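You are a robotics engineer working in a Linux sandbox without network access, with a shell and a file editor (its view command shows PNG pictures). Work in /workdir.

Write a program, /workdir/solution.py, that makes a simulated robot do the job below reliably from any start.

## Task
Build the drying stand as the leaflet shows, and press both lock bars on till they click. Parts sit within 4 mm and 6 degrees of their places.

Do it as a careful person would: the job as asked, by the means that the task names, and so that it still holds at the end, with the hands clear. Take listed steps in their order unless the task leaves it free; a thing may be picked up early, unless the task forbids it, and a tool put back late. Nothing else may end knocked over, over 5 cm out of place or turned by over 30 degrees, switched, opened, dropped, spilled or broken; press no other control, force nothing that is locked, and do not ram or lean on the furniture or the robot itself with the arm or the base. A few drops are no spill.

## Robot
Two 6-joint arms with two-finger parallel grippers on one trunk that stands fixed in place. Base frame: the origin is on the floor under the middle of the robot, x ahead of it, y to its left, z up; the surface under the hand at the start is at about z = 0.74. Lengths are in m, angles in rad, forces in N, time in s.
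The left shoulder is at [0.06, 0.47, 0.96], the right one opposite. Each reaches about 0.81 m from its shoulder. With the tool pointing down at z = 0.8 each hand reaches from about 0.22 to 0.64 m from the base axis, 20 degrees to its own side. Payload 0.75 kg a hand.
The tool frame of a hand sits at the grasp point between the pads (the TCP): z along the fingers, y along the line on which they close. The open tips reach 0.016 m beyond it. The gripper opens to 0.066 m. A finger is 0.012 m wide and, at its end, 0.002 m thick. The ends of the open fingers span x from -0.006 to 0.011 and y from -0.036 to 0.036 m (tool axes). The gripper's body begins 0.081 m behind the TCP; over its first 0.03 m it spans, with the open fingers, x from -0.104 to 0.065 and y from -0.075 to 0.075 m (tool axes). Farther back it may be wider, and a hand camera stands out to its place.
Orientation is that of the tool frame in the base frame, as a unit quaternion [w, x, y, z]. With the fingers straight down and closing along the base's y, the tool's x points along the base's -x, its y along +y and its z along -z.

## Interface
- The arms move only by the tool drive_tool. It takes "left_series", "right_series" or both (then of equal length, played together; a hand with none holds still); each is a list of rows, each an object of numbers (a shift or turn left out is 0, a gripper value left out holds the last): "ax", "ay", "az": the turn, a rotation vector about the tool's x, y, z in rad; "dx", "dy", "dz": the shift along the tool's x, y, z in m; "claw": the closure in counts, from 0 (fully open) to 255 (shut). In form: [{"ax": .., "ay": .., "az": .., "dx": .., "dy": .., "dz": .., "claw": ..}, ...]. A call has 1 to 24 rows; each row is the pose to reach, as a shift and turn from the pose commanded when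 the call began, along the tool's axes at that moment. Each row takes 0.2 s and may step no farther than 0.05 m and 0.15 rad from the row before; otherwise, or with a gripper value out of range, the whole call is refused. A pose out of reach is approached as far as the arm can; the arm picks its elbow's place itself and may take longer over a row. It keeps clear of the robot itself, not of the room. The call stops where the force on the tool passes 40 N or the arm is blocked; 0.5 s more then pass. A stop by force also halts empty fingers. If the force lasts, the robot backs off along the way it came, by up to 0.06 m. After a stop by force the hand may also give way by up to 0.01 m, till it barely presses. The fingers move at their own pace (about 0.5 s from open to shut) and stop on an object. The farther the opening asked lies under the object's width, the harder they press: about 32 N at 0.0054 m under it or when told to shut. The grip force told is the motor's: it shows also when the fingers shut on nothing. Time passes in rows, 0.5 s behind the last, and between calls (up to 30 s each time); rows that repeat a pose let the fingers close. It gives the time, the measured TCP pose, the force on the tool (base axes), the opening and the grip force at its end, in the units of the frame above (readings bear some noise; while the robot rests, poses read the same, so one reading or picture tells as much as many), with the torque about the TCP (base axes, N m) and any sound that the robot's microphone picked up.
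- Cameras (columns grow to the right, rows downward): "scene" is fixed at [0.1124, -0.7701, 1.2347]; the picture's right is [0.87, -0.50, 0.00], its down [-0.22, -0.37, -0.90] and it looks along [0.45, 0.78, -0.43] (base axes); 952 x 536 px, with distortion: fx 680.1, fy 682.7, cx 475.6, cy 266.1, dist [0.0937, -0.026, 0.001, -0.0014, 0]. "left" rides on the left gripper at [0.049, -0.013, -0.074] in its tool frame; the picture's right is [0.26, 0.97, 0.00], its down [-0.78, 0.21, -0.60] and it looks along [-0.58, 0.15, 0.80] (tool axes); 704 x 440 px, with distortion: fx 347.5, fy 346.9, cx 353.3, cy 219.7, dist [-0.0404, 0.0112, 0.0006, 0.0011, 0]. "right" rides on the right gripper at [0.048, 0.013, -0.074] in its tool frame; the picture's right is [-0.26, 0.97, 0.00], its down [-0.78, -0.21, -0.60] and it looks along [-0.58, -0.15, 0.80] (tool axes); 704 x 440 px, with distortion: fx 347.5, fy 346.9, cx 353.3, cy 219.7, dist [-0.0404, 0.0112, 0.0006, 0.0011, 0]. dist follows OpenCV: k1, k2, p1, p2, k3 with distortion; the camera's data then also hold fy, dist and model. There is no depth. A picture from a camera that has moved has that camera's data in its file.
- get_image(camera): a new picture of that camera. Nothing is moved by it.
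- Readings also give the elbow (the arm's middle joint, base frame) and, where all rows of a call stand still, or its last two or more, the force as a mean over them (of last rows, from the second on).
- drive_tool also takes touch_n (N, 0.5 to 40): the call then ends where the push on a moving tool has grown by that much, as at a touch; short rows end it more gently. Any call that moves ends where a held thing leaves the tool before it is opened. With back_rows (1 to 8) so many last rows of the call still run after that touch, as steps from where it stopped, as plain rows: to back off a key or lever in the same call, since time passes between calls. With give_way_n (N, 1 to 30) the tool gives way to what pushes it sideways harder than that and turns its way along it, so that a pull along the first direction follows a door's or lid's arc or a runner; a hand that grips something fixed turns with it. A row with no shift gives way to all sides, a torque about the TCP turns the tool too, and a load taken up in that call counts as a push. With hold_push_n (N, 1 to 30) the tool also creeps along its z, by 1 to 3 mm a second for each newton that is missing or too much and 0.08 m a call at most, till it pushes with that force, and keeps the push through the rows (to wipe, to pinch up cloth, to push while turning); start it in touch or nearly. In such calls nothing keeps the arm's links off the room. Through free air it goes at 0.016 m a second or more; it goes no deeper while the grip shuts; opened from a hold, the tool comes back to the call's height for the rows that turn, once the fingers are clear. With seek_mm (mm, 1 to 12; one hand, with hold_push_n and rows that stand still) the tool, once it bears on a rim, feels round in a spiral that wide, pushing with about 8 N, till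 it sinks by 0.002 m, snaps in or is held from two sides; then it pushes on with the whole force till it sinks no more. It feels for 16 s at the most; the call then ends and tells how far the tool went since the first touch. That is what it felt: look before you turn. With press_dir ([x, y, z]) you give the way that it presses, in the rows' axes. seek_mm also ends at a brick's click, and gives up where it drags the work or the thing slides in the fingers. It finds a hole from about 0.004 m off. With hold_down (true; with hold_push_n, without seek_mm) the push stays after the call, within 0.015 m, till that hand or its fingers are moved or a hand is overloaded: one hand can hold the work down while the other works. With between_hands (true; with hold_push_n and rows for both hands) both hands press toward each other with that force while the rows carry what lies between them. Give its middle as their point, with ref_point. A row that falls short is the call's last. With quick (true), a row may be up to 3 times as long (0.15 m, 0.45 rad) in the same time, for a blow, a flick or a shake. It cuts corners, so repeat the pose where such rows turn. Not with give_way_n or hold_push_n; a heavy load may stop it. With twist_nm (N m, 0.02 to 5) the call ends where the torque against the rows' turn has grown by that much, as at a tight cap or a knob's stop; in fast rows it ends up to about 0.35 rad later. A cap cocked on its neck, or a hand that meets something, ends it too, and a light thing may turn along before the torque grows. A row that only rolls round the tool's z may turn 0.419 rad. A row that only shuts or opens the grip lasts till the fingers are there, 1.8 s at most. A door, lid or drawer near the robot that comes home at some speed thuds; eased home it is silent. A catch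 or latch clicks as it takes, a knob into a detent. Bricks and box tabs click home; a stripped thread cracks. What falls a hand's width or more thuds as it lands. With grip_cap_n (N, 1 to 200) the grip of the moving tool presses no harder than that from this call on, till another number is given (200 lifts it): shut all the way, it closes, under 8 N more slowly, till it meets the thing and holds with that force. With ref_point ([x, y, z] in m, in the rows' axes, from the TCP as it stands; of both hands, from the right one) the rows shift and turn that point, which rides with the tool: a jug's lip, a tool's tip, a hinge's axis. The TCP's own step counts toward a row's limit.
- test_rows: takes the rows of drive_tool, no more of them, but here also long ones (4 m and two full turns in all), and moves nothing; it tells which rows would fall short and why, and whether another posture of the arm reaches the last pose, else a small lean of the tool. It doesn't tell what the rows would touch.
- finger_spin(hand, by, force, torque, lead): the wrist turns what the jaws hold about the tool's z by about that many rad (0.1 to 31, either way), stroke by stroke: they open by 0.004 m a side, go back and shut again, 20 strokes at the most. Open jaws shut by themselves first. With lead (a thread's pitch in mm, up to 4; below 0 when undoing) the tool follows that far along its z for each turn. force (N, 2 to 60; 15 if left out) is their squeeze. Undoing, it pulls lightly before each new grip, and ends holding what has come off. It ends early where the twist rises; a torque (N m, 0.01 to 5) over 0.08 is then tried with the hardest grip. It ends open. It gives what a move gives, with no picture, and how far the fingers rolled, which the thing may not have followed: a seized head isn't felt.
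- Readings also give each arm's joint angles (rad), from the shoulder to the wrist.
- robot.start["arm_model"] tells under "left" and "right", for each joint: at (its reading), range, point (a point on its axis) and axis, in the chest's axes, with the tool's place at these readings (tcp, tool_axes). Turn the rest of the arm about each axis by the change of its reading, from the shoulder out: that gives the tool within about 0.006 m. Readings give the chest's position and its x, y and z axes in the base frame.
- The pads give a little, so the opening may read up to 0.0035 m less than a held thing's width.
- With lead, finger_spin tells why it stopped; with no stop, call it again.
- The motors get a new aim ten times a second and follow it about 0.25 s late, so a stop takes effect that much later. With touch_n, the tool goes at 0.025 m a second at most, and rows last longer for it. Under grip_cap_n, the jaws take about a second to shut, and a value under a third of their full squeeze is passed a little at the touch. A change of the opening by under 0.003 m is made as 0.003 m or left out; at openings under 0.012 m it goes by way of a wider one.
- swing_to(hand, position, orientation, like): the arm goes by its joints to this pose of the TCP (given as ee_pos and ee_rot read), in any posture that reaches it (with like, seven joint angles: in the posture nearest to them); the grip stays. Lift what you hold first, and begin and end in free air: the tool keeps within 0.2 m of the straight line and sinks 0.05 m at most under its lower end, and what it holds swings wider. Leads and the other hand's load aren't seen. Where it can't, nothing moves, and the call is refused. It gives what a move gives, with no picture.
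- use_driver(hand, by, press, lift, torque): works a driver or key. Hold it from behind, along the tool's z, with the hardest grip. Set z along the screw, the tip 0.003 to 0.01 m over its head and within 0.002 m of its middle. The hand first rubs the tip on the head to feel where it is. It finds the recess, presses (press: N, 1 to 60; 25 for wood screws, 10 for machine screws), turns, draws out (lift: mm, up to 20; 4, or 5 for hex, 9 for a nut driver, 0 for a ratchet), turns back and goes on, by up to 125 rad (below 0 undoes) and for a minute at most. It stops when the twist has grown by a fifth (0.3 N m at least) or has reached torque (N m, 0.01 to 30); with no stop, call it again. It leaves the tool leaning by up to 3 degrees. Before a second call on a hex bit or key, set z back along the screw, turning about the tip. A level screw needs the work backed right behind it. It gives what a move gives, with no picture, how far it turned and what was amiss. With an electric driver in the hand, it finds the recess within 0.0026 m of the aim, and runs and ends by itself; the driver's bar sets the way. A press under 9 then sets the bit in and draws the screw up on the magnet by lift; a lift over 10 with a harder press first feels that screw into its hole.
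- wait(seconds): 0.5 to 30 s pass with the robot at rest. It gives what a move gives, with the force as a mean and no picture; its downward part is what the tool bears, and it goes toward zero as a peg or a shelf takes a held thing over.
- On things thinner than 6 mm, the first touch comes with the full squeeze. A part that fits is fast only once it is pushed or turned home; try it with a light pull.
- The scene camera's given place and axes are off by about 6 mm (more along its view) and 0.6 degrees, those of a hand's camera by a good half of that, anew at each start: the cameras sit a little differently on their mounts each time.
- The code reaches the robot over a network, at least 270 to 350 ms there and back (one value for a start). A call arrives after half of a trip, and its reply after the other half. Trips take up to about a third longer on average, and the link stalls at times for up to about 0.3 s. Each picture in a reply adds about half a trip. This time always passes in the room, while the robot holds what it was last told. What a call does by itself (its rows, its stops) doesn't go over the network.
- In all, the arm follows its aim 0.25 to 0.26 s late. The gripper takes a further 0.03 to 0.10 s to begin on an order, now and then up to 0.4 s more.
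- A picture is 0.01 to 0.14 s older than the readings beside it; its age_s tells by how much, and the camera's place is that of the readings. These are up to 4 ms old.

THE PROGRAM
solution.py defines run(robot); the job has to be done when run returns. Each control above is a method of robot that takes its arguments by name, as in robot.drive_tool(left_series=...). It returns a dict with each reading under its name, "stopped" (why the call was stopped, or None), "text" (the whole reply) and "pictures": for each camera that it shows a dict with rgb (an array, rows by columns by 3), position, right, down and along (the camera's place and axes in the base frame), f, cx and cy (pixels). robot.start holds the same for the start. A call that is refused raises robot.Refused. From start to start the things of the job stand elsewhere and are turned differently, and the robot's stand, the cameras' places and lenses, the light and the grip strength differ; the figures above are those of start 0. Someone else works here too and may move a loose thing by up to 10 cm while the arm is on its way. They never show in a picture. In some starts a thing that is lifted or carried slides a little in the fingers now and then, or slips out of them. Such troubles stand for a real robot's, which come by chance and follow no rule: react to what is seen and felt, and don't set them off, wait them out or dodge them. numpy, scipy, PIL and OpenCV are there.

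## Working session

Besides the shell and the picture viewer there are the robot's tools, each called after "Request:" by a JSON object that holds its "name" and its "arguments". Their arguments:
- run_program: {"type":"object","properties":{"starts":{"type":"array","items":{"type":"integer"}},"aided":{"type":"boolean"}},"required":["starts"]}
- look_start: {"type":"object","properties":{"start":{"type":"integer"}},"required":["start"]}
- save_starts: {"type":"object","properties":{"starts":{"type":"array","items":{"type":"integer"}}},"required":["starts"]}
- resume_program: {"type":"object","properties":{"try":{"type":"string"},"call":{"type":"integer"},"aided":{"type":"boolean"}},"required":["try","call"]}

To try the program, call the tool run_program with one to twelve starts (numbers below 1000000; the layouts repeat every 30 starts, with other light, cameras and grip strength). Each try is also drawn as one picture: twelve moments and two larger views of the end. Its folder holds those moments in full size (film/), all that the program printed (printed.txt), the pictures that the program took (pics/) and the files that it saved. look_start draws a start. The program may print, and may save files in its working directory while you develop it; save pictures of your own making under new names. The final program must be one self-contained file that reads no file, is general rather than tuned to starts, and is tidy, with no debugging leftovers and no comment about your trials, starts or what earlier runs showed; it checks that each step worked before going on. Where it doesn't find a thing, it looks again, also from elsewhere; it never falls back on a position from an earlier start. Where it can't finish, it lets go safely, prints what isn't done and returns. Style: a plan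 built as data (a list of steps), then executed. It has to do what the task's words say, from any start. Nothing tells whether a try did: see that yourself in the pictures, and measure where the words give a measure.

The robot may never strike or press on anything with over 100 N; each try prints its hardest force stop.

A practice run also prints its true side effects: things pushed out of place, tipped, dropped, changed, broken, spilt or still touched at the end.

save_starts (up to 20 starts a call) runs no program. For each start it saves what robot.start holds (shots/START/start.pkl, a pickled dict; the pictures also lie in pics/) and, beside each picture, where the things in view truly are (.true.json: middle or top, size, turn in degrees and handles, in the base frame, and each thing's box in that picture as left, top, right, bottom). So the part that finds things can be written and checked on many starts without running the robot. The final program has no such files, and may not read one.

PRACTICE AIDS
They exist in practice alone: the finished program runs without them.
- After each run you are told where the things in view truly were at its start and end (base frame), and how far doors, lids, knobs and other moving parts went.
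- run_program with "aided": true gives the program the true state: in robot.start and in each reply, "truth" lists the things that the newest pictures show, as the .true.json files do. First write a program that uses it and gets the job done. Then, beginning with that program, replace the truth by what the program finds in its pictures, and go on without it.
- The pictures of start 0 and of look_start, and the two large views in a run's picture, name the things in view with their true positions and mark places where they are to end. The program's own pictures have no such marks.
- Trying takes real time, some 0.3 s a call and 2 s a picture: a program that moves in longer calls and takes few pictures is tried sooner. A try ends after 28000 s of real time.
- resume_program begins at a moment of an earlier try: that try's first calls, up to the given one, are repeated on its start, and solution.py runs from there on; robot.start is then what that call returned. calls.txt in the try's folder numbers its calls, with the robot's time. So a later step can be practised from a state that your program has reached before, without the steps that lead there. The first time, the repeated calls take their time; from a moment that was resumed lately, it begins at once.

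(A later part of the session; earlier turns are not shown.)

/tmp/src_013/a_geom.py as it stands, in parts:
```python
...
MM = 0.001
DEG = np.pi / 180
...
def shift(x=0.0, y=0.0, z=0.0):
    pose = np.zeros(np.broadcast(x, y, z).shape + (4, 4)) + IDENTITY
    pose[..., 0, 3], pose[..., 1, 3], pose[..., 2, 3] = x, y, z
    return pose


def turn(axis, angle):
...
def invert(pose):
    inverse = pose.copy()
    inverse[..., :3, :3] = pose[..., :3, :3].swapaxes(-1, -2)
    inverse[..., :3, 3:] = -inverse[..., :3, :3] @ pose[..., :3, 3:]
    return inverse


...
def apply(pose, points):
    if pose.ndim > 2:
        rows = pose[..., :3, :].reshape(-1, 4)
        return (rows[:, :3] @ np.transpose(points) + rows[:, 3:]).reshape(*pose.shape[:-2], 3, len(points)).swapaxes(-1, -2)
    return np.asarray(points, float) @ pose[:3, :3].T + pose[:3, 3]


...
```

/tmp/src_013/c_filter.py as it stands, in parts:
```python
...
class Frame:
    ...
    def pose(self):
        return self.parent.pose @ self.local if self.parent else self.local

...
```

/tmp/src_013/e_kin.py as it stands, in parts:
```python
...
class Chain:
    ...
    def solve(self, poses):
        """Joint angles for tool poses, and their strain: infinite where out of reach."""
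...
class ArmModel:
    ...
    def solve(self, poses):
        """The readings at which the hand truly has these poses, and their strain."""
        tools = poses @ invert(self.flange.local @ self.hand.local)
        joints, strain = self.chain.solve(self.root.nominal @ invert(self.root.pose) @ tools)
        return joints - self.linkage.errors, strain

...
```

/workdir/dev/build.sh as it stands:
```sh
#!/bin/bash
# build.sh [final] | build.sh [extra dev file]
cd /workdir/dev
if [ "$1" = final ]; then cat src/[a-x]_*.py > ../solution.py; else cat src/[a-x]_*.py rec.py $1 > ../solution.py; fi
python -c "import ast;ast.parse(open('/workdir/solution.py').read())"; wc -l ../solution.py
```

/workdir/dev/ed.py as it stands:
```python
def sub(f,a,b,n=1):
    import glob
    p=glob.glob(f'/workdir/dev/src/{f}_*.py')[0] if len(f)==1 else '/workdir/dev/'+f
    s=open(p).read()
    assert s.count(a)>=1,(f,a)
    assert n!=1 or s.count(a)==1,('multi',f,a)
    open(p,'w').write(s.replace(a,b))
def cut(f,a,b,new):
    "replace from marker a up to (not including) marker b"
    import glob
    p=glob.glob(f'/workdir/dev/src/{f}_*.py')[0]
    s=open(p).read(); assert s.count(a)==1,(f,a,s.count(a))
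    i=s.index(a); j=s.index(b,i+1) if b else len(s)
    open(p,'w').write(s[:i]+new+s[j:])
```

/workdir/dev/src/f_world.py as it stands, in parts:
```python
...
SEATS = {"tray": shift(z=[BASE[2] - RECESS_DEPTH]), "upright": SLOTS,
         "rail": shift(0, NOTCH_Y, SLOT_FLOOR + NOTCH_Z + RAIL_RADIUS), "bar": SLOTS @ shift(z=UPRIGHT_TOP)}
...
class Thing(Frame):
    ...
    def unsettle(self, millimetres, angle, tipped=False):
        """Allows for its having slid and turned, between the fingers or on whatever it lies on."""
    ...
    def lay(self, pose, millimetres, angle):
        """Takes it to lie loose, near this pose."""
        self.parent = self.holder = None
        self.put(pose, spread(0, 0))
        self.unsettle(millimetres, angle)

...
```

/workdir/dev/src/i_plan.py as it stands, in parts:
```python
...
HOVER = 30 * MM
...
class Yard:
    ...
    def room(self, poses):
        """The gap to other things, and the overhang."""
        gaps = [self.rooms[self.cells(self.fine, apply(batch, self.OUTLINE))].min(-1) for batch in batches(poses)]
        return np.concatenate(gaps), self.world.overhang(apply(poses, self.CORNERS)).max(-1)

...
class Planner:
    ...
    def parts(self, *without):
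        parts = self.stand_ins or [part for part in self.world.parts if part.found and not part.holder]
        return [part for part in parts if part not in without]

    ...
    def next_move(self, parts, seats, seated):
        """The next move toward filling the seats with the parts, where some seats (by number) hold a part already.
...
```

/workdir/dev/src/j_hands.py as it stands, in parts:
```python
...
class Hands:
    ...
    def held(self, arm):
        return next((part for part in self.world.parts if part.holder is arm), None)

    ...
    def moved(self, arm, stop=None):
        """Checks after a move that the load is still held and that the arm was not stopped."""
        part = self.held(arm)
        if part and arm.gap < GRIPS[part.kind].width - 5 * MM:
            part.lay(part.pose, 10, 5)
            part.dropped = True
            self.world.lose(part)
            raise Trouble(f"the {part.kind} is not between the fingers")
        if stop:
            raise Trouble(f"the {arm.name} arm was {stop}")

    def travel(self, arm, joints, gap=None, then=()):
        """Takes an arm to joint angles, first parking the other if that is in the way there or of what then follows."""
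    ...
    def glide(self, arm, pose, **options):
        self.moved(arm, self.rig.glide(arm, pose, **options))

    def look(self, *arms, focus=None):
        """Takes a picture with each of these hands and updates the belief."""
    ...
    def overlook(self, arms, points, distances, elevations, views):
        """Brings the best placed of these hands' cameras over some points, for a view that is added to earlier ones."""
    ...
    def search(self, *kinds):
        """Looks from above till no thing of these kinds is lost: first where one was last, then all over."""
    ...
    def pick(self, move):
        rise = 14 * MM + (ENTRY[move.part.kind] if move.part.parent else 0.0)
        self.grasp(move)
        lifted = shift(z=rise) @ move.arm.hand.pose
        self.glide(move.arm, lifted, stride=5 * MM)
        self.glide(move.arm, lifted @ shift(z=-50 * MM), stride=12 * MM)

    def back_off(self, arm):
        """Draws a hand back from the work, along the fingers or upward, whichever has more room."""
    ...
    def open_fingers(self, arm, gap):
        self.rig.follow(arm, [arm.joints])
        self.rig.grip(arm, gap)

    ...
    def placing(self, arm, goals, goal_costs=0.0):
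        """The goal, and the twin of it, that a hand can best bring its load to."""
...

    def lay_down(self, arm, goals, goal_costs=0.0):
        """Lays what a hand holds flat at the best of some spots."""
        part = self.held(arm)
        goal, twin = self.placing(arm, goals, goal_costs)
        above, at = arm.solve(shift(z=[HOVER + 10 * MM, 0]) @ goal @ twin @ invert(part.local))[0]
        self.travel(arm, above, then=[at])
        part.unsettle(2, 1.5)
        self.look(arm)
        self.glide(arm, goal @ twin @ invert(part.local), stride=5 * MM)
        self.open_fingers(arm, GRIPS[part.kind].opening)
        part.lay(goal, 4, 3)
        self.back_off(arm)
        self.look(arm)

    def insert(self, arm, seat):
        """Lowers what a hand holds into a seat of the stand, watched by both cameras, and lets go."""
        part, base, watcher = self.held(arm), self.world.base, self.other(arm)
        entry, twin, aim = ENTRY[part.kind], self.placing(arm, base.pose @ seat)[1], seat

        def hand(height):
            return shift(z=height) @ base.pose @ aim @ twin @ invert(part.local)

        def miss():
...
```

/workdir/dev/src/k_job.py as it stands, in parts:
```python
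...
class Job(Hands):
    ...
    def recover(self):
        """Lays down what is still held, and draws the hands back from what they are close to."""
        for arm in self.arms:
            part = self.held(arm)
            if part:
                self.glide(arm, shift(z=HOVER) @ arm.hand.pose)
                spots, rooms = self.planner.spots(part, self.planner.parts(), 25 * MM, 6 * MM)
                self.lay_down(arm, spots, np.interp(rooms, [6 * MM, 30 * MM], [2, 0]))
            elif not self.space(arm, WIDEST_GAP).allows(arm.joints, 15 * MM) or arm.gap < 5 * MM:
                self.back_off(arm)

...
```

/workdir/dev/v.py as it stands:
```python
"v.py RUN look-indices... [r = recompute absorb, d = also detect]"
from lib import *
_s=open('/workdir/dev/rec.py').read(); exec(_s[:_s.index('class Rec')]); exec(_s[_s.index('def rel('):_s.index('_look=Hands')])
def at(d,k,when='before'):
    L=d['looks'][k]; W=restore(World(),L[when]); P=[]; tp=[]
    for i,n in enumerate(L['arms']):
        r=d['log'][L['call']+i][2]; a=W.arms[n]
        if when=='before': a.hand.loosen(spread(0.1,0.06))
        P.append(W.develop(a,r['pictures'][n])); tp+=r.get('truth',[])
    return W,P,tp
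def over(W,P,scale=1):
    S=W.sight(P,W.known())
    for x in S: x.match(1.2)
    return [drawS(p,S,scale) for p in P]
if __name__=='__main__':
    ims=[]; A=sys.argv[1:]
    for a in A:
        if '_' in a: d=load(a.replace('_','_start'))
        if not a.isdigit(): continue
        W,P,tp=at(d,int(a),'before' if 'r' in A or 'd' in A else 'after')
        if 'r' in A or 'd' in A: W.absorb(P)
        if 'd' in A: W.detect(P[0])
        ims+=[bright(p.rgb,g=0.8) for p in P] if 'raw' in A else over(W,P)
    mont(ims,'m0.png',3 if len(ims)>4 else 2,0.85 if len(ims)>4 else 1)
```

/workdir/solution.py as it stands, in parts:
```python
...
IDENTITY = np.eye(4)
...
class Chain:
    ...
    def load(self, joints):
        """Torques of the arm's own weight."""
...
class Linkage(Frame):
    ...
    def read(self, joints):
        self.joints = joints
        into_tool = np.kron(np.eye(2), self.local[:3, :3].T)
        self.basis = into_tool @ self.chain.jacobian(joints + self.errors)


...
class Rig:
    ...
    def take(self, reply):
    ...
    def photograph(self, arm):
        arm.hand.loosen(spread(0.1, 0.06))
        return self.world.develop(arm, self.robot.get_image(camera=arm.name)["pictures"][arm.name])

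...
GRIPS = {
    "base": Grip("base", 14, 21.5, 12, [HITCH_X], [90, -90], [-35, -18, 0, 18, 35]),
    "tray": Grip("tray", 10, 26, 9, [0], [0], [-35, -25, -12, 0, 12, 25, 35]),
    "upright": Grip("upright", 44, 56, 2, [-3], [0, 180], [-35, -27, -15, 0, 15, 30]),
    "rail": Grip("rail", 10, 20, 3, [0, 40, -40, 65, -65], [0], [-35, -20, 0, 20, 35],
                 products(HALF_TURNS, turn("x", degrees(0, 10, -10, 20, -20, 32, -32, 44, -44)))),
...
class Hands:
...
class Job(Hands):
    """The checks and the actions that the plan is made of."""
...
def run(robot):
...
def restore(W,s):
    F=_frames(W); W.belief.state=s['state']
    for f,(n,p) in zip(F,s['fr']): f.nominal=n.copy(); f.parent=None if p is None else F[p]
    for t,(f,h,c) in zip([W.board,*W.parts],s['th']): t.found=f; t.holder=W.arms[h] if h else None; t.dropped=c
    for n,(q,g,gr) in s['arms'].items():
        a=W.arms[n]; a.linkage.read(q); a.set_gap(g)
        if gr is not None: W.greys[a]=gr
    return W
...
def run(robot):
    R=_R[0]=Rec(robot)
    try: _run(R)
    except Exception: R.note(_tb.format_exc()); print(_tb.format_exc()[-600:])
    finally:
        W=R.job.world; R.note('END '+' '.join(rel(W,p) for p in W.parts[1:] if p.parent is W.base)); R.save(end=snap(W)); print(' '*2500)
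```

```bash
cd /workdir/dev && cat > mkres.py <<'E'
"mkres.py RUN look [extra.py]: build solution.py that resumes after that look"
import sys,pickle,base64,zlib,subprocess
nm=sys.argv[1].replace('_','_start'); d=pickle.load(open(f'/workdir/runs/{nm}/log.pkl','rb')); L=d['looks'][int(sys.argv[2])]
s='''
import base64 as _b, zlib as _z
_S=_pickle.loads(_z.decompress(_b.b64decode(%r)))
_i2=Job.__init__
def _i3(self,robot):
    _i2(self,robot); restore(self.world,_S); self.rig.take(self.rig.reply)
    for a in self.arms:
        self.pictures_taken[a]=9; self.views[a.name]=[IDENTITY]*3; self.surprises[a.name]=0; self.rig.photograph(a)
    self.arranged|={("tray",),("upright","rail","bar")}
Job.__init__=_i3
'''%base64.b64encode(zlib.compress(pickle.dumps(L['after'])))
if len(sys.argv)>3: s+=open(sys.argv[3]).read()
open('/tmp/res.py','w').write(s); subprocess.run(['./build.sh','/tmp/res.py']); print('resume',nm,'call',L['call']+len(L['arms'])-1)
E
grep -n " grasp .*bar" ../runs/015_start104/events.txt; cat > x1.py <<'E'
_fit=Job.fit
_pk=Hands.pick
GRIPS['bar'].costs[:3]+=50; GRIPS['bar'].costs[3:]-=3.5
def _p(self,m):
    _pk(self,m); GRIPS['bar'].costs[1:3]=GRIPS['bar'].costs[3:]-0.5
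Hands.pick=_p
E
python mkres.py 015_104 $(( $(grep " grasp .*bar" ../runs/015_start104/events.txt | head -1 | cut -d' ' -f2 | tr -d L) - 1 )) x1.py; sed -n '265,272p' ../runs/015_start104/calls.txt | cut -c1-80
```

```text
176:c245 L50 t486 grasp right bar#4 cost 1.9 lean 0 roll 0
191:c264 L54 t535 grasp left bar#4 cost 0.8 lean 38 roll -0
218:c302 L60 t609 grasp right bar#5 cost 0.3 lean -15 roll 0
2395 ../solution.py
resume 015_start104 call 245
265 540.1 s drive_tool
266 545.7 s drive_tool
267 546.0 s get_image
268 549.1 s drive_tool
269 549.5 s get_image
270 551.9 s drive_tool
271 553.3 s drive_tool
272 554.8 s drive_tool
```

Request:
{"name": "resume_program", "arguments": {"try": "015_start104", "call": 245, "aided": true}}

```text
start 104: the program ran to its end; ended at 688 s after 99 calls; force stops 0; side effects: none; picture: runs/016_start104/film.png
truly, at the start (base frame, m): bamboo stand base middle [0.486, -0.09, 0.758], turned -90.0 degrees; drip tray middle [0.321, -0.089, 0.76], turned -88.0 degrees; stand upright middle [0.328, -0.297, 0.752], turned 2.0 degrees; stand upright middle [0.524, -0.298, 0.752], turned 2.0 degrees; bamboo rail middle [0.407, 0.169, 0.756], turned 0.0 degrees; bamboo rail middle [0.407, 0.135, 0.756], turned 0.0 degrees; bamboo rail middle [0.407, 0.101, 0.756], turned 0.0 degrees; bamboo rail middle [0.407, 0.067, 0.756], turned 0.0 degrees; lock bar middle [0.322, 0.027, 0.753], turned -90.0 degrees; lock bar middle [0.321, -0.205, 0.753], turned -90.0 degrees; stand parts board middle [0.426, -0.09, 0.748], turned -90.0 degrees; yellow t-shirt middle [0.471, 0.349, 0.772], its own corners (two of the hem, then the upper outer ends) [[0.392, 0.345, 0.741], [0.464, 0.353, 0.741], [0.52, 0.251, 0.741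], [0.416, 0.426, 0.741]], the middle of its top edge [0.555, 0.327, 0.745], 20% lying open
truly, at the end (base frame, m): bamboo stand base middle [0.486, -0.09, 0.758], turned -90.0 degrees; drip tray middle [0.486, -0.09, 0.779], turned 90.0 degrees; stand upright middle [0.487, 0.01, 0.834], turned 90.0 degrees; stand upright middle [0.485, -0.19, 0.835], turned 90.0 degrees; bamboo rail middle [0.502, -0.09, 0.9], turned -90.0 degrees; bamboo rail middle [0.438, -0.089, 0.9], turned -90.0 degrees; bamboo rail middle [0.47, -0.09, 0.9], turned -90.0 degrees; bamboo rail middle [0.534, -0.09, 0.9], turned 90.0 degrees; lock bar middle [0.485, -0.191, 0.916], turned -91.0 degrees; lock bar middle [0.487, 0.01, 0.916], turned 89.0 degrees; yellow t-shirt middle [0.471, 0.349, 0.772], its own corners (two of the hem, then the upper outer ends) [[0.392, 0.345, 0.741], [0.464, 0.353, 0.741], [0.52, 0.251, 0.741], [0.416, 0.426, 0.741]], the middle of its top edge [0.555, 0.327, 0.745], 20% lying open; stand parts board middle [0.426, -0.09, 0.748], turned -90.0 degrees
```

```bash
cd /workdir/dev && grep -A8 " grasp " ../runs/016_start104/events.txt | grep -v ' look\|^--' | cut -c1-120; grep "look.*bar\|TROU\|SOUND\|END" ../runs/016_start104/events.txt | cut -c1-150
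```

```text
c4 L0 t489 grasp right bar#4 cost 2.2 lean 15 roll -0
c8 L1 t504     glide err [-0.4 -1.4  0.1] F [-2. -1. -1.] gap 25.7 
c10 L2 t506     glide err [-0.2  0.2  0.8] F [ 4.  3. -0.] gap 25.7 
c11 L2 t508     glide err [0.2 0.3 0.8] F [-1. -0. -0.] gap 19.8 
c13 L2 t511     glide err [ 0.6 -0.6 -0. ] F [ 2.  1. -4.] gap 15.3 bar[-14.2 164.4 -145.4|-0.0 -20.8 -0.2]
c14 L2 t513     glide err [-1.4 -0.8  0.1] F [-4. -1. -1.] gap 15.3 bar[-31.8 153.6 -100.2|0.0 -20.8 -0.2]
c14 L2 t513 lay_down right [ 0.287 -0.08   0.746]
c22 L4 t532 grasp left bar#4 cost 0.8 lean 38 roll -0
c26 L5 t546     glide err [ 0.   1.9 -1.6] F [-1.  2. -1.] gap 25.5 
c28 L6 t548     glide err [-1.3  1.1 -0.2] F [-0. -0. -1.] gap 25.5 
c29 L6 t550     glide err [ 0.4  1.1 -0. ] F [-1.  1.  0.] gap 19.5 
c31 L6 t553     glide err [ 0.7  0.3 -1.1] F [ 2. -2. -3.] gap 15.1 bar[95.6 175.0 -148.5|-7.6 9.7 75.5]
c32 L6 t555     glide err [-1.   0.5 -1.1] F [-0.  0. -2.] gap 15.1 bar[-72.5 176.6 -109.9|-7.5 9.7 75.5]
c32 L6 t555 insert left [0.1   0.    0.164]
c57 L10 t602 grasp right bar#5 cost -0.2 lean -0 roll -0
c62 L11 t619     glide err [ 0.7 -0.6 -0.5] F [ 4.  5. -1.] gap 26.0 
c64 L12 t621     glide err [-1.3 -0.6 -0.9] F [ 3.  6. -2.] gap 26.0 
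c65 L12 t623     glide err [0.7 0.7 1.7] F [ 4.  8. -0.] gap 20.0 
c66 L12 t624     glide err [ 0.4 -0.1 -0.2] F [-0. -1. -1.] gap 20.0 
c68 L12 t627     glide err [1.5 0.9 1. ] F [ 1.  1. -2.] gap 15.1 bar[18.5 163.9 -145.8|-0.1 -12.6 0.2]
c69 L12 t630     glide err [ 0.1 -0.8 -0.3] F [-0.  1. -1.] gap 15.1 bar[5.9 165.3 -98.4|0.1 -12.2 0.3]
c17 L2 t523   look r 0.2s bar4:0.87/53 bar[94.5 180.3 -128.5|2.1 1.0 75.6]
c39 L6 t577   look l+r 0.5s bar4:0.85/240 bar[0.6 1.1 35.8|0.1 -0.1 -0.1]
c42 L7 t580   look l+r 0.5s bar4:0.85/235 bar[0.7 1.3 14.3|0.2 -0.2 -0.2]
c47 L8 t586   look l+r 0.4s bar4:0.84/227 bar[0.9 -0.1 0.8|-0.3 -0.0 0.2]
c52 L9 t596 SOUND snap
c74 L12 t641   look r+l 0.5s bar5:0.81/207 bar[-2.6 -0.6 34.4|0.0 2.3 -0.4]
c77 L13 t644   look r+l 0.4s bar5:0.79/198 bar[0.6 0.4 14.6|-0.1 0.6 -0.0]
c84 L14 t653   look r+l 0.4s bar5:0.80/195 bar[-0.8 0.5 0.8|0.1 0.2 0.4]
c86 L15 t657 SOUND snap
c99 L18 t688 END tra[-0.2 -2.1 0.0|0.1 -0.3 -0.2] upr[0.1 0.2 -0.3|0.2 0.0 -0.2] upr[-0.4 0.7 -0.4|0.3 -0.2 -0.2] bar[0.2 -0.5 -0.6|0.3 0.1 -0.3] bar[
```

```bash
cd /workdir/dev && grep -ho "gap [0-9.]* bar" ../runs/01[1-6]_*/events.txt | sort -k2 -n | uniq -c | awk '{printf "%s:%s ",$3,$1}'; cat > e3.py <<'E'
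from ed import *
cut('j','''    def lay_down(self''','''    def insert(self''','''    def lay_down(self, arm, goals, goal_costs=0.0, tipping=IDENTITY):
        """Lays what a hand holds at the best of some spots: flat, or tipped so that it falls onto its next side."""
        part = self.held(arm)
        goal, twin = self.placing(arm, goals @ tipping, goal_costs)
        above, at = arm.solve(shift(z=[HOVER + 10 * MM, 0]) @ goal @ twin @ invert(part.local))[0]
        self.travel(arm, above, then=[at])
        part.unsettle(2, 1.5)
        self.look(arm)
        self.glide(arm, goal @ twin @ invert(part.local), stride=5 * MM)
        self.open_fingers(arm, GRIPS[part.kind].opening)
        part.lay(goal @ invert(tipping), 4, 3)
        self.back_off(arm)
        self.look(arm, focus=part)

    def put_aside(self, arm, tipping=IDENTITY):
        """Lays what a hand holds wherever there is room."""
        self.glide(arm, shift(z=HOVER) @ arm.hand.pose)
        spots, rooms = self.planner.spots(self.held(arm), self.planner.parts(), 25 * MM, 6 * MM)
        self.lay_down(arm, spots, np.interp(rooms, [6 * MM, 30 * MM], [2, 0]), tipping)

''')
cut('k','''            part = self.held(arm)
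            if part:
                self.glide''','''            elif not self.space''','''            if self.held(arm):
                self.put_aside(arm)
''')
E
python e3.py; cat > x1.py <<'E'
def _run(robot):
    job=Job(robot); W=job.world
    bar=W.parts[5]
    for k in range(4):
        move=job.planner.next_move([bar],W.base.pose@SEATS['bar'],{})
        job.pick(move)
        job.put_aside(move.arm,shift(-4*MM,0,9*MM)@turn('y',56*DEG))
        job.look(job.overlook([move.arm],apply(bar.pose,bar.shape.vertices),[0.2],[55],[]),focus=bar)
        job.search('bar')
E
python mkres.py 015_104 49 x1.py
```

```text
14.7:104 14.8:214 14.9:106 15.0:36 15.1:39 15.2:15 15.3:2 2401 ../solution.py
resume 015_start104 call 245
```

Request:
{"name": "resume_program", "arguments": {"try": "015_start104", "call": 245, "aided": true}}

```text
start 104: the program ran to its end; ended at 618 s after 60 calls; force stops 0; side effects: dr lock1 is still touched; picture: runs/017_start104/film.png
truly, at the start (base frame, m): bamboo stand base middle [0.486, -0.09, 0.758], turned -90.0 degrees; drip tray middle [0.321, -0.089, 0.76], turned -88.0 degrees; stand upright middle [0.328, -0.297, 0.752], turned 2.0 degrees; stand upright middle [0.524, -0.298, 0.752], turned 2.0 degrees; bamboo rail middle [0.407, 0.169, 0.756], turned 0.0 degrees; bamboo rail middle [0.407, 0.135, 0.756], turned 0.0 degrees; bamboo rail middle [0.407, 0.101, 0.756], turned 0.0 degrees; bamboo rail middle [0.407, 0.067, 0.756], turned 0.0 degrees; lock bar middle [0.322, 0.027, 0.753], turned -90.0 degrees; lock bar middle [0.321, -0.205, 0.753], turned -90.0 degrees; stand parts board middle [0.426, -0.09, 0.748], turned -90.0 degrees; yellow t-shirt middle [0.471, 0.349, 0.772], its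 own corners (two of the hem, then the upper outer ends) [[0.392, 0.345, 0.741], [0.464, 0.353, 0.741], [0.52, 0.251, 0.741], [0.416, 0.426, 0.741]], the middle of its top edge [0.555, 0.327, 0.745], 20% lying open
truly, at the end (base frame, m): bamboo stand base middle [0.486, -0.09, 0.758], turned -90.0 degrees; drip tray middle [0.486, -0.09, 0.779], turned 90.0 degrees; stand upright middle [0.486, 0.011, 0.835], turned 90.0 degrees; stand upright middle [0.486, -0.19, 0.834], turned 90.0 degrees; bamboo rail middle [0.502, -0.088, 0.9], turned -90.0 degrees; bamboo rail middle [0.438, -0.087, 0.9], turned -90.0 degrees; bamboo rail middle [0.469, -0.088, 0.9], turned -90.0 degrees; bamboo rail middle [0.533, -0.088, 0.9], turned 90.0 degrees; lock bar middle [0.336, -0.286, 0.839], turned -43.0 degrees; lock bar middle [0.321, -0.205, 0.753], turned -90.0 degrees; stand parts board middle [0.426, -0.09, 0.748], turned -90.0 degrees; yellow t-shirt middle [0.471, 0.349, 0.772], its own corners (two of the hem, then the upper outer ends) [[0.392, 0.345, 0.741], [0.464, 0.353, 0.741], [0.52, 0.251, 0.741], [0.416, 0.426, 0.741]], the middle of its top edge [0.555, 0.327, 0.745], 20% lying open; drying stand leaflet middle [0.765, -0.149, 0.873], turned -94.0 degrees
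```

```bash
cd /workdir/dev && cut -c1-110 ../runs/017_start104/events.txt | grep -v 'gap 2[56]\|gap 19\|gap 20' | head -50; python v.py 017_104 3 4 8 9 13 14 raw
```

```text
c4 L0 t489 grasp left bar#5 cost 2.1 lean -15 roll 0
c6 L0 t497   look l 0.2s  
c8 L1 t500   look l 0.1s  
c12 L2 t507     glide err [-0.1 -0.9 -1.4] F [ 3. -8. -3.] gap 14.8 bar[15.4 165.7 -150.8|0.2 -0.1 -0.4]
c13 L2 t509     glide err [0.1 1.4 0.2] F [-1.  2. -3.] gap 14.8 bar[17.6 178.3 -100.7|0.3 -0.1 0.0]
c14 L2 t511     glide err [-0.1  0.1 -1.1] F [ 4. -9. -1.] gap 14.8 bar[17.6 178.4 -71.9|0.4 -0.2 0.2]
c14 L2 t511 lay_down left   [-0.004  0.     0.009]
c17 L2 t519   look l 0.2s bar5:0.87/80 bar[-82.9 182.7 -115.3|9.1 55.4 -14.0]
c18 L3 t523     glide err [2.9 0.6 5.4] F [-4. 10. 10.] gap 14.8 bar[-83.2 178.0 -149.4|7.9 56.1 -12.5]
c18 L3 t523 open_fingers left 0.026000000000000002
c20 L3 t525 back_off left
c22 L3 t528   look l 0.3s  
c26 L4 t541   look l 0.3s  
c26 L5 t541 grasp right bar#5 cost 1.9 lean 0 roll 0
c30 L5 t554   look r 0.2s  
c32 L6 t557   look r 0.1s  
c36 L7 t565     glide err [ 0.6 -0.2 -0.1] F [ 2.  5. -2.] gap 14.8 bar[-86.9 178.3 -150.0|0.1 -0.0 -13.0]
c37 L7 t567     glide err [-1.5  0.2 -0.4] F [-2. -2. -2.] gap 14.8 bar[-86.5 180.2 -100.3|-0.0 -0.0 -12.7]
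c38 L7 t569     glide err [-0.2 -1.2 -1.6] F [-1. -2. -3.] gap 14.8 bar[-87.8 180.3 -71.9|-0.1 0.1 -12.6]
c38 L7 t569 lay_down right   [-0.004  0.     0.009]
c41 L7 t578   look r 0.2s bar5:0.83/55 bar[-106.8 181.2 -114.1|0.2 55.9 0.1]
c42 L8 t582     glide err [-0.3  0.7  1.6] F [-1. -1.  2.] gap 14.8 bar[-108.2 180.2 -153.7|0.4 56.1 0.3]
c42 L8 t582 open_fingers right 0.026000000000000002
c44 L8 t585 back_off right
c46 L8 t588   look r 0.5s  
c49 L9 t597   look r 0.2s  
c49 L10 t597 grasp right bar#5 cost 1.3 lean 38 roll 0
c52 L10 t603   look r 0.4s  
c54 L11 t606   look r 0.2s  
c58 L12 t613     glide err [ 0.  -0.1 -0.6] F [ 3.  2. -2.] gap 13.5 bar[-96.1 180.1 -153.7|0.6 -0.3 -0.1]
c59 L12 t616     glide err [ 0.2 -0.5  0.7] F [ 2.  0. -0.] gap 13.5 bar[-97.0 148.9 -113.5|0.1 -0.5 0.2]
c60 L12 t618     glide err [ 0.1 -0.5  0.8] F [-0.  1. -1.] gap 13.5 bar[-97.6 148.7 -82.6|0.1 -0.5 0.3]
c60 L12 t618 lay_down right   [-0.004  0.     0.009]
c60 L12 t618 TROUBLE the bar can't be put down as it is held
c60 L12 t618 Traceback (most recent call last):
  File "solution.py", line 2379, in run
    try: _run(R)
         ~~~~^^^
  File "solution.py", line 2399, in _run
    job.put_aside(move.arm,shift(-4*MM,0,9*MM)@turn('y',56*DEG))
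    ~~~~~~~~~~~~~^^^^^^^^^^^^^^^^^^^^^^^^^^^^^^^^^^^^^^^^^^^^^^^
  File "solution.py", line 2038, in put_aside
    self.lay_down(arm, spots, np.interp(rooms, [6 * MM, 30 * MM], [2, 0]), tipping)
    ~~~~~~~~~~~~~^^^^^^^^^^^^^^^^^^^^^^^^^^^^^^^^^^^^^^^^^^^^^^^^^^^^^^^^^^^^^^^^^^
  File "solution.py", line 2342, in g
    try: return f(self,*a,**k)
                ~^^^^^^^^^^^^^
  File "solution.py", line 2023, in lay_down
    goal, twin = self.placing(arm, goals @ tipping, goal_costs)
                 ~~~~~~~~~~~~^^^^^^^^^^^^^^^^^^^^^^^^^^^^^^^^^^Traceback (most recent call last):
  File "/workdir/dev/v.py", line 20, in <module>
    W,P,tp=at(d,int(a),'before' if 'r' in A or 'd' in A else 'after')
           ~~^^^^^^^^^^^^^^^^^^^^^^^^^^^^^^^^^^^^^^^^^^^^^^^^^^^^^^^^
  File "/workdir/dev/v.py", line 5, in at
    L=d['looks'][k]; W=restore(World(),L[when]); P=[]; tp=[]
      ~~~~~~~~~~^^^
IndexError: list index out of range
```

View /workdir/dev/m0.png

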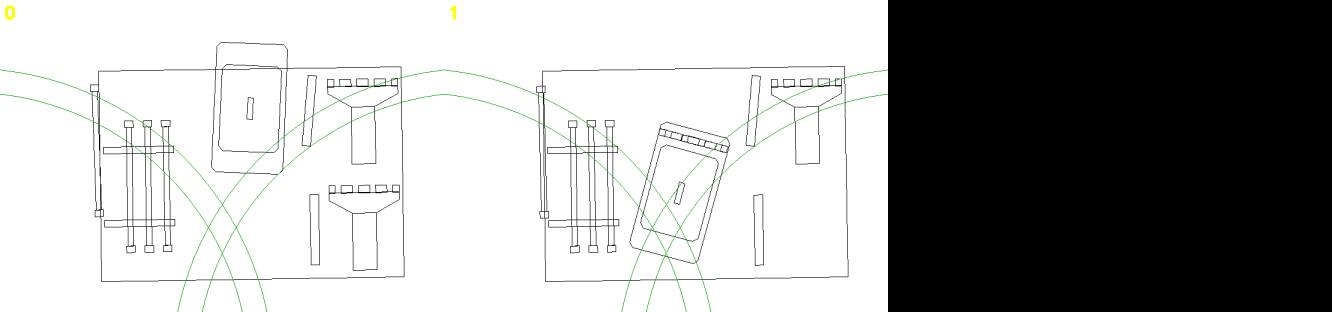

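```bash
cd /workdir/dev && python v.py 017_104 2 8 9 11 raw && python -c "
import cv2;im=cv2.imread('m0.png');cv2.imwrite('m0.png',cv2.resize(im,None,fx=.8,fy=.8))"
```

```text
(no output)
```

View /workdir/dev/m0.png

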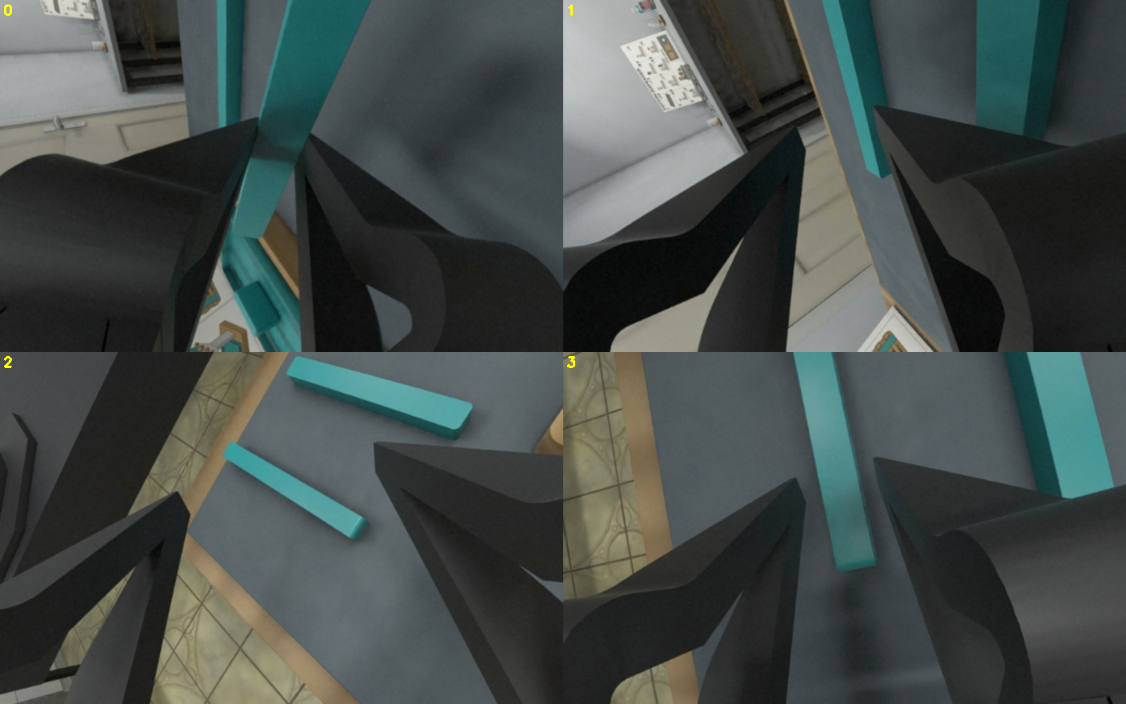

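```bash
cd /workdir/dev && ls; wc -l src/*; cat build.sh; cat ed.py
```

```text
all.txt
bm.py
build.sh
c1.py
c2.py
c3.py
d1.py
d2.py
data
det.py
dist.py
drift.py
drv0.py
dry.py
dryall.sh
dt.py
e1.py
e2.py
e3.py
ed.py
ev.py
evs.sh
f1.py
f2.py
f3.py
f4.py
fg.py
fg2.py
fr.py
g1.py
inn.py
kin0.py
leaf.png
lib.py
m0.png
m1.png
m2.png
m3.png
m4.png
mem.py
mkres.py
mont.py
mv.py
o1.txt
o2.txt
p1.py
plot.py
probe.py
rc.py
rec.py
rep.sh
src
t.py
top.py
tops.py
tw.py
v.png
v.py
v0.py
v1.py
why.py
x1.py
z.py
z0.png
   133 src/a_geom.py
   259 src/b_shapes.py
    92 src/c_filter.py
   228 src/d_vision.py
   168 src/e_kin.py
   317 src/f_world.py
    97 src/g_space.py
   110 src/h_rig.py
   394 src/i_plan.py
   318 src/j_hands.py
   171 src/k_job.py
  2287 total
#!/bin/bash
# build.sh [final] | build.sh [extra dev file]
cd /workdir/dev
if [ "$1" = final ]; then cat src/[a-x]_*.py > ../solution.py; else cat src/[a-x]_*.py rec.py $1 > ../solution.py; fi
python -c "import ast;ast.parse(open('/workdir/solution.py').read())"; wc -l ../solution.py
def sub(f,a,b,n=1):
    import glob
    p=glob.glob(f'/workdir/dev/src/{f}_*.py')[0] if len(f)==1 else '/workdir/dev/'+f
    s=open(p).read()
    assert s.count(a)>=1,(f,a)
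    assert n!=1 or s.count(a)==1,('multi',f,a)
    open(p,'w').write(s.replace(a,b))
def cut(f,a,b,new):
    "replace from marker a up to (not including) marker b"
    import glob
    p=glob.glob(f'/workdir/dev/src/{f}_*.py')[0]
    s=open(p).read(); assert s.count(a)==1,(f,a,s.count(a))
    i=s.index(a); j=s.index(b,i+1) if b else len(s)
    open(p,'w').write(s[:i]+new+s[j:])
```

```bash
cd /workdir/dev && cat src/k_job*
```

```text
# --------------------------------------------------------------------------
# The job
# --------------------------------------------------------------------------

class Job(Hands):
    """The checks and the actions that the plan is made of."""

    def __init__(self, robot):
        super().__init__(robot)
        self.surprises = {}
        self.arranged, self.locked = set(), set()
        self.intended = None
        self.inspected = False

    def occupants(self, kind):
        """The parts that sit in their seats, by the seat's number."""
        seated = {}
        for part, (index, seat) in itertools.product(self.planner.parts(), enumerate(SEATS[kind])):
            offset = invert(self.world.base.pose @ seat) @ part.pose
            straight = min(abs(offset[0, 0]), 1 if kind == "rail" else offset[2, 2]) > np.cos(4 * DEG)
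            if part.kind == kind and straight and np.linalg.norm(apply(offset, part.shape.middle) - part.shape.middle) < 3.2 * MM:
                seated[index] = part
        return seated

    def has_found(self, *kinds):
        return not self.world.lost(*kinds)

    def find(self, *kinds):
        if not self.pictures_taken:
            self.look(*self.arms)
        self.search(*kinds)

    def is_calibrated(self, name):
        return len(self.views[name]) >= 3 and self.surprises[name] < 4 * MM

    def calibrate(self, name):
        """Looks at the board from a new and lower posture, and notes how far off the arm's model was."""
        board, arm, views = self.world.board, self.world.arms[name], self.views[name]
        self.surprises[name] = np.inf
        points = apply(board.pose, patch(0, -0.12 * arm.chain.side, 0.17, 0.17))
        self.overlook([arm], points, [max(0.44 - 0.08 * len(views), 0.28)], [50, 65, 80], views)
        believed = invert(board.pose) @ arm.hand.pose
        self.world.detect(self.look(arm)[0][0])
        self.surprises[name] = apart(believed, invert(board.pose) @ arm.hand.pose)[0]

    def is_arranged(self, *kinds):
        return kinds in self.arranged

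    def arrange(self, *kinds):
        move, self.intended = self.planner.base_move(kinds, self.intended)
        if move:
            self.tow(move)
            self.examine(1)
        else:
            self.arranged.add(kinds)

    def examine(self, count):
        """Looks afresh at the base and at all that has been put on it, from that many sides."""
        base, views = self.world.base, []
        parts = [part for part in self.planner.parts() if part.parent is base]
        for part in parts:
            part.unsettle(1, 0.7)
        points = np.concatenate([apply(part.pose, part.shape.probes[::1 + len(part.shape.probes) // 8]) for part in [base, *parts]])
        for _ in range(count):
            self.look(self.overlook(self.arms, points, [0.27, 0.33, 0.4], [35, 50, 65], views))

    def has_fitted(self, kind, count):
        return len(self.occupants(kind)) >= count

    def fit(self, kind, _):
        """Makes one move toward filling a seat."""
        world = self.world
        self.search(kind)
        seated = self.occupants(kind)
        loose = [part for part in self.planner.parts(*seated.values()) if part.kind == kind]
        if not loose or not world.base.found:
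            return
        if any(part.parent for part in loose) and not self.inspected:
            self.inspect()
            return
        loose = [part for part in loose if part.dropped or part.parent] or loose
        if loose[0].parent and any(self.occupants(each) for each in {"upright": ["rail"], "rail": ["bar"]}.get(kind, [])):
            raise Trouble(f"the {kind} sits badly under other parts")
        move = self.planner.next_move(loose, world.base.pose @ SEATS[kind], seated)
        if move.cost == np.inf:
            raise Trouble(f"no hand can bring the {kind} to its place")
        self.inspected = self.rig.clicked = False
        self.pick(move)
        if move.seat is None:
            self.lay_down(move.arm, move.goal)
        else:
            self.insert(move.arm, SEATS[kind][move.seat])
            if kind == "bar" and self.rig.clicked:
                self.locked.add(move.seat)

    def has_locked(self, count):
        return len(self.locked) >= count

    def lock(self, _):
        for index, bar in self.occupants("bar").items():
            if index not in self.locked:
                self.inspected = self.rig.clicked = False
                self.tap(bar)
                if self.rig.clicked:
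                    self.locked.add(index)

    def is_inspected(self):
        return self.inspected

    def inspect(self):
        self.examine(2)
        self.inspected = True

    def recover(self):
        """Lays down what is still held, and draws the hands back from what they are close to."""
        for arm in self.arms:
            if self.held(arm):
                self.put_aside(arm)
            elif not self.space(arm, WIDEST_GAP).allows(arm.joints, 15 * MM) or arm.gap < 5 * MM:
                self.back_off(arm)

    def is_clear(self):
        return all(np.abs(arm.joints - PARKED).max() <= 0.05 and not self.held(arm) for arm in self.arms)

    def clear(self):
        for arm in self.arms:
            self.park(arm)


# A step is tried till its check holds. Where a vital one fails, only the last step follows.
Step = collections.namedtuple("Step", "name check action arguments tries vital")

PLAN = [
    Step("find the base", Job.has_found, Job.find, ("board", "base"), 5, True),
    *(Step(f"learn the {name} arm's errors", Job.is_calibrated, Job.calibrate, (name,), 6, False) for name in ("right", "left")),
    Step("find all parts", Job.has_found, Job.find, tuple(KIT), 3, False),
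    Step("bring the base's recess within reach", Job.is_arranged, Job.arrange, ("tray",), 4, False),
    Step("lay the tray into the base", Job.has_fitted, Job.fit, ("tray", 1), 10, True),
    Step("bring the base within reach of both hands", Job.is_arranged, Job.arrange, ("upright", "rail", "bar"), 10, False),
    *(Step(f"stand upright {count} in its slot", Job.has_fitted, Job.fit, ("upright", count), 10, True) for count in (1, 2)),
    *(Step(f"lay rail {count} into its notches", Job.has_fitted, Job.fit, ("rail", count), 10, True) for count in (1, 2, 3, 4)),
    Step("set lock bar 1 on its pegs", Job.has_fitted, Job.fit, ("bar", 1), 10, True),
    Step("set lock bar 2 on its pegs", Job.has_fitted, Job.fit, ("bar", 2), 10, True),
    Step("press both lock bars till they click", Job.has_locked, Job.lock, (2,), 3, False),
    Step("look the stand over", Job.is_inspected, Job.inspect, (), 4, False),
    Step("take the hands clear", Job.is_clear, Job.clear, (), 4, False),
]


def next_step(job, tries):
    """The first step that is not done and may still be tried."""
    blocked = False
    for each in PLAN:
        if not each.check(job, *each.arguments):
            if tries[each] < each.tries and (not blocked or each is PLAN[-1]):
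                return each
            blocked |= each.vital
    return None


def run(robot):
    job, tries = Job(robot), collections.Counter()
    while current := next_step(job, tries):
        tries[current] += 1
        try:
            job.recover()
            current.action(job, *current.arguments)
        except Trouble as trouble:
            print(f"{current.name}: {trouble}")
    undone = [each.name for each in PLAN if not each.check(job, *each.arguments)]
    print("Not done: " + "; ".join(undone) if undone else "The stand is built, and both lock bars have clicked.")
```

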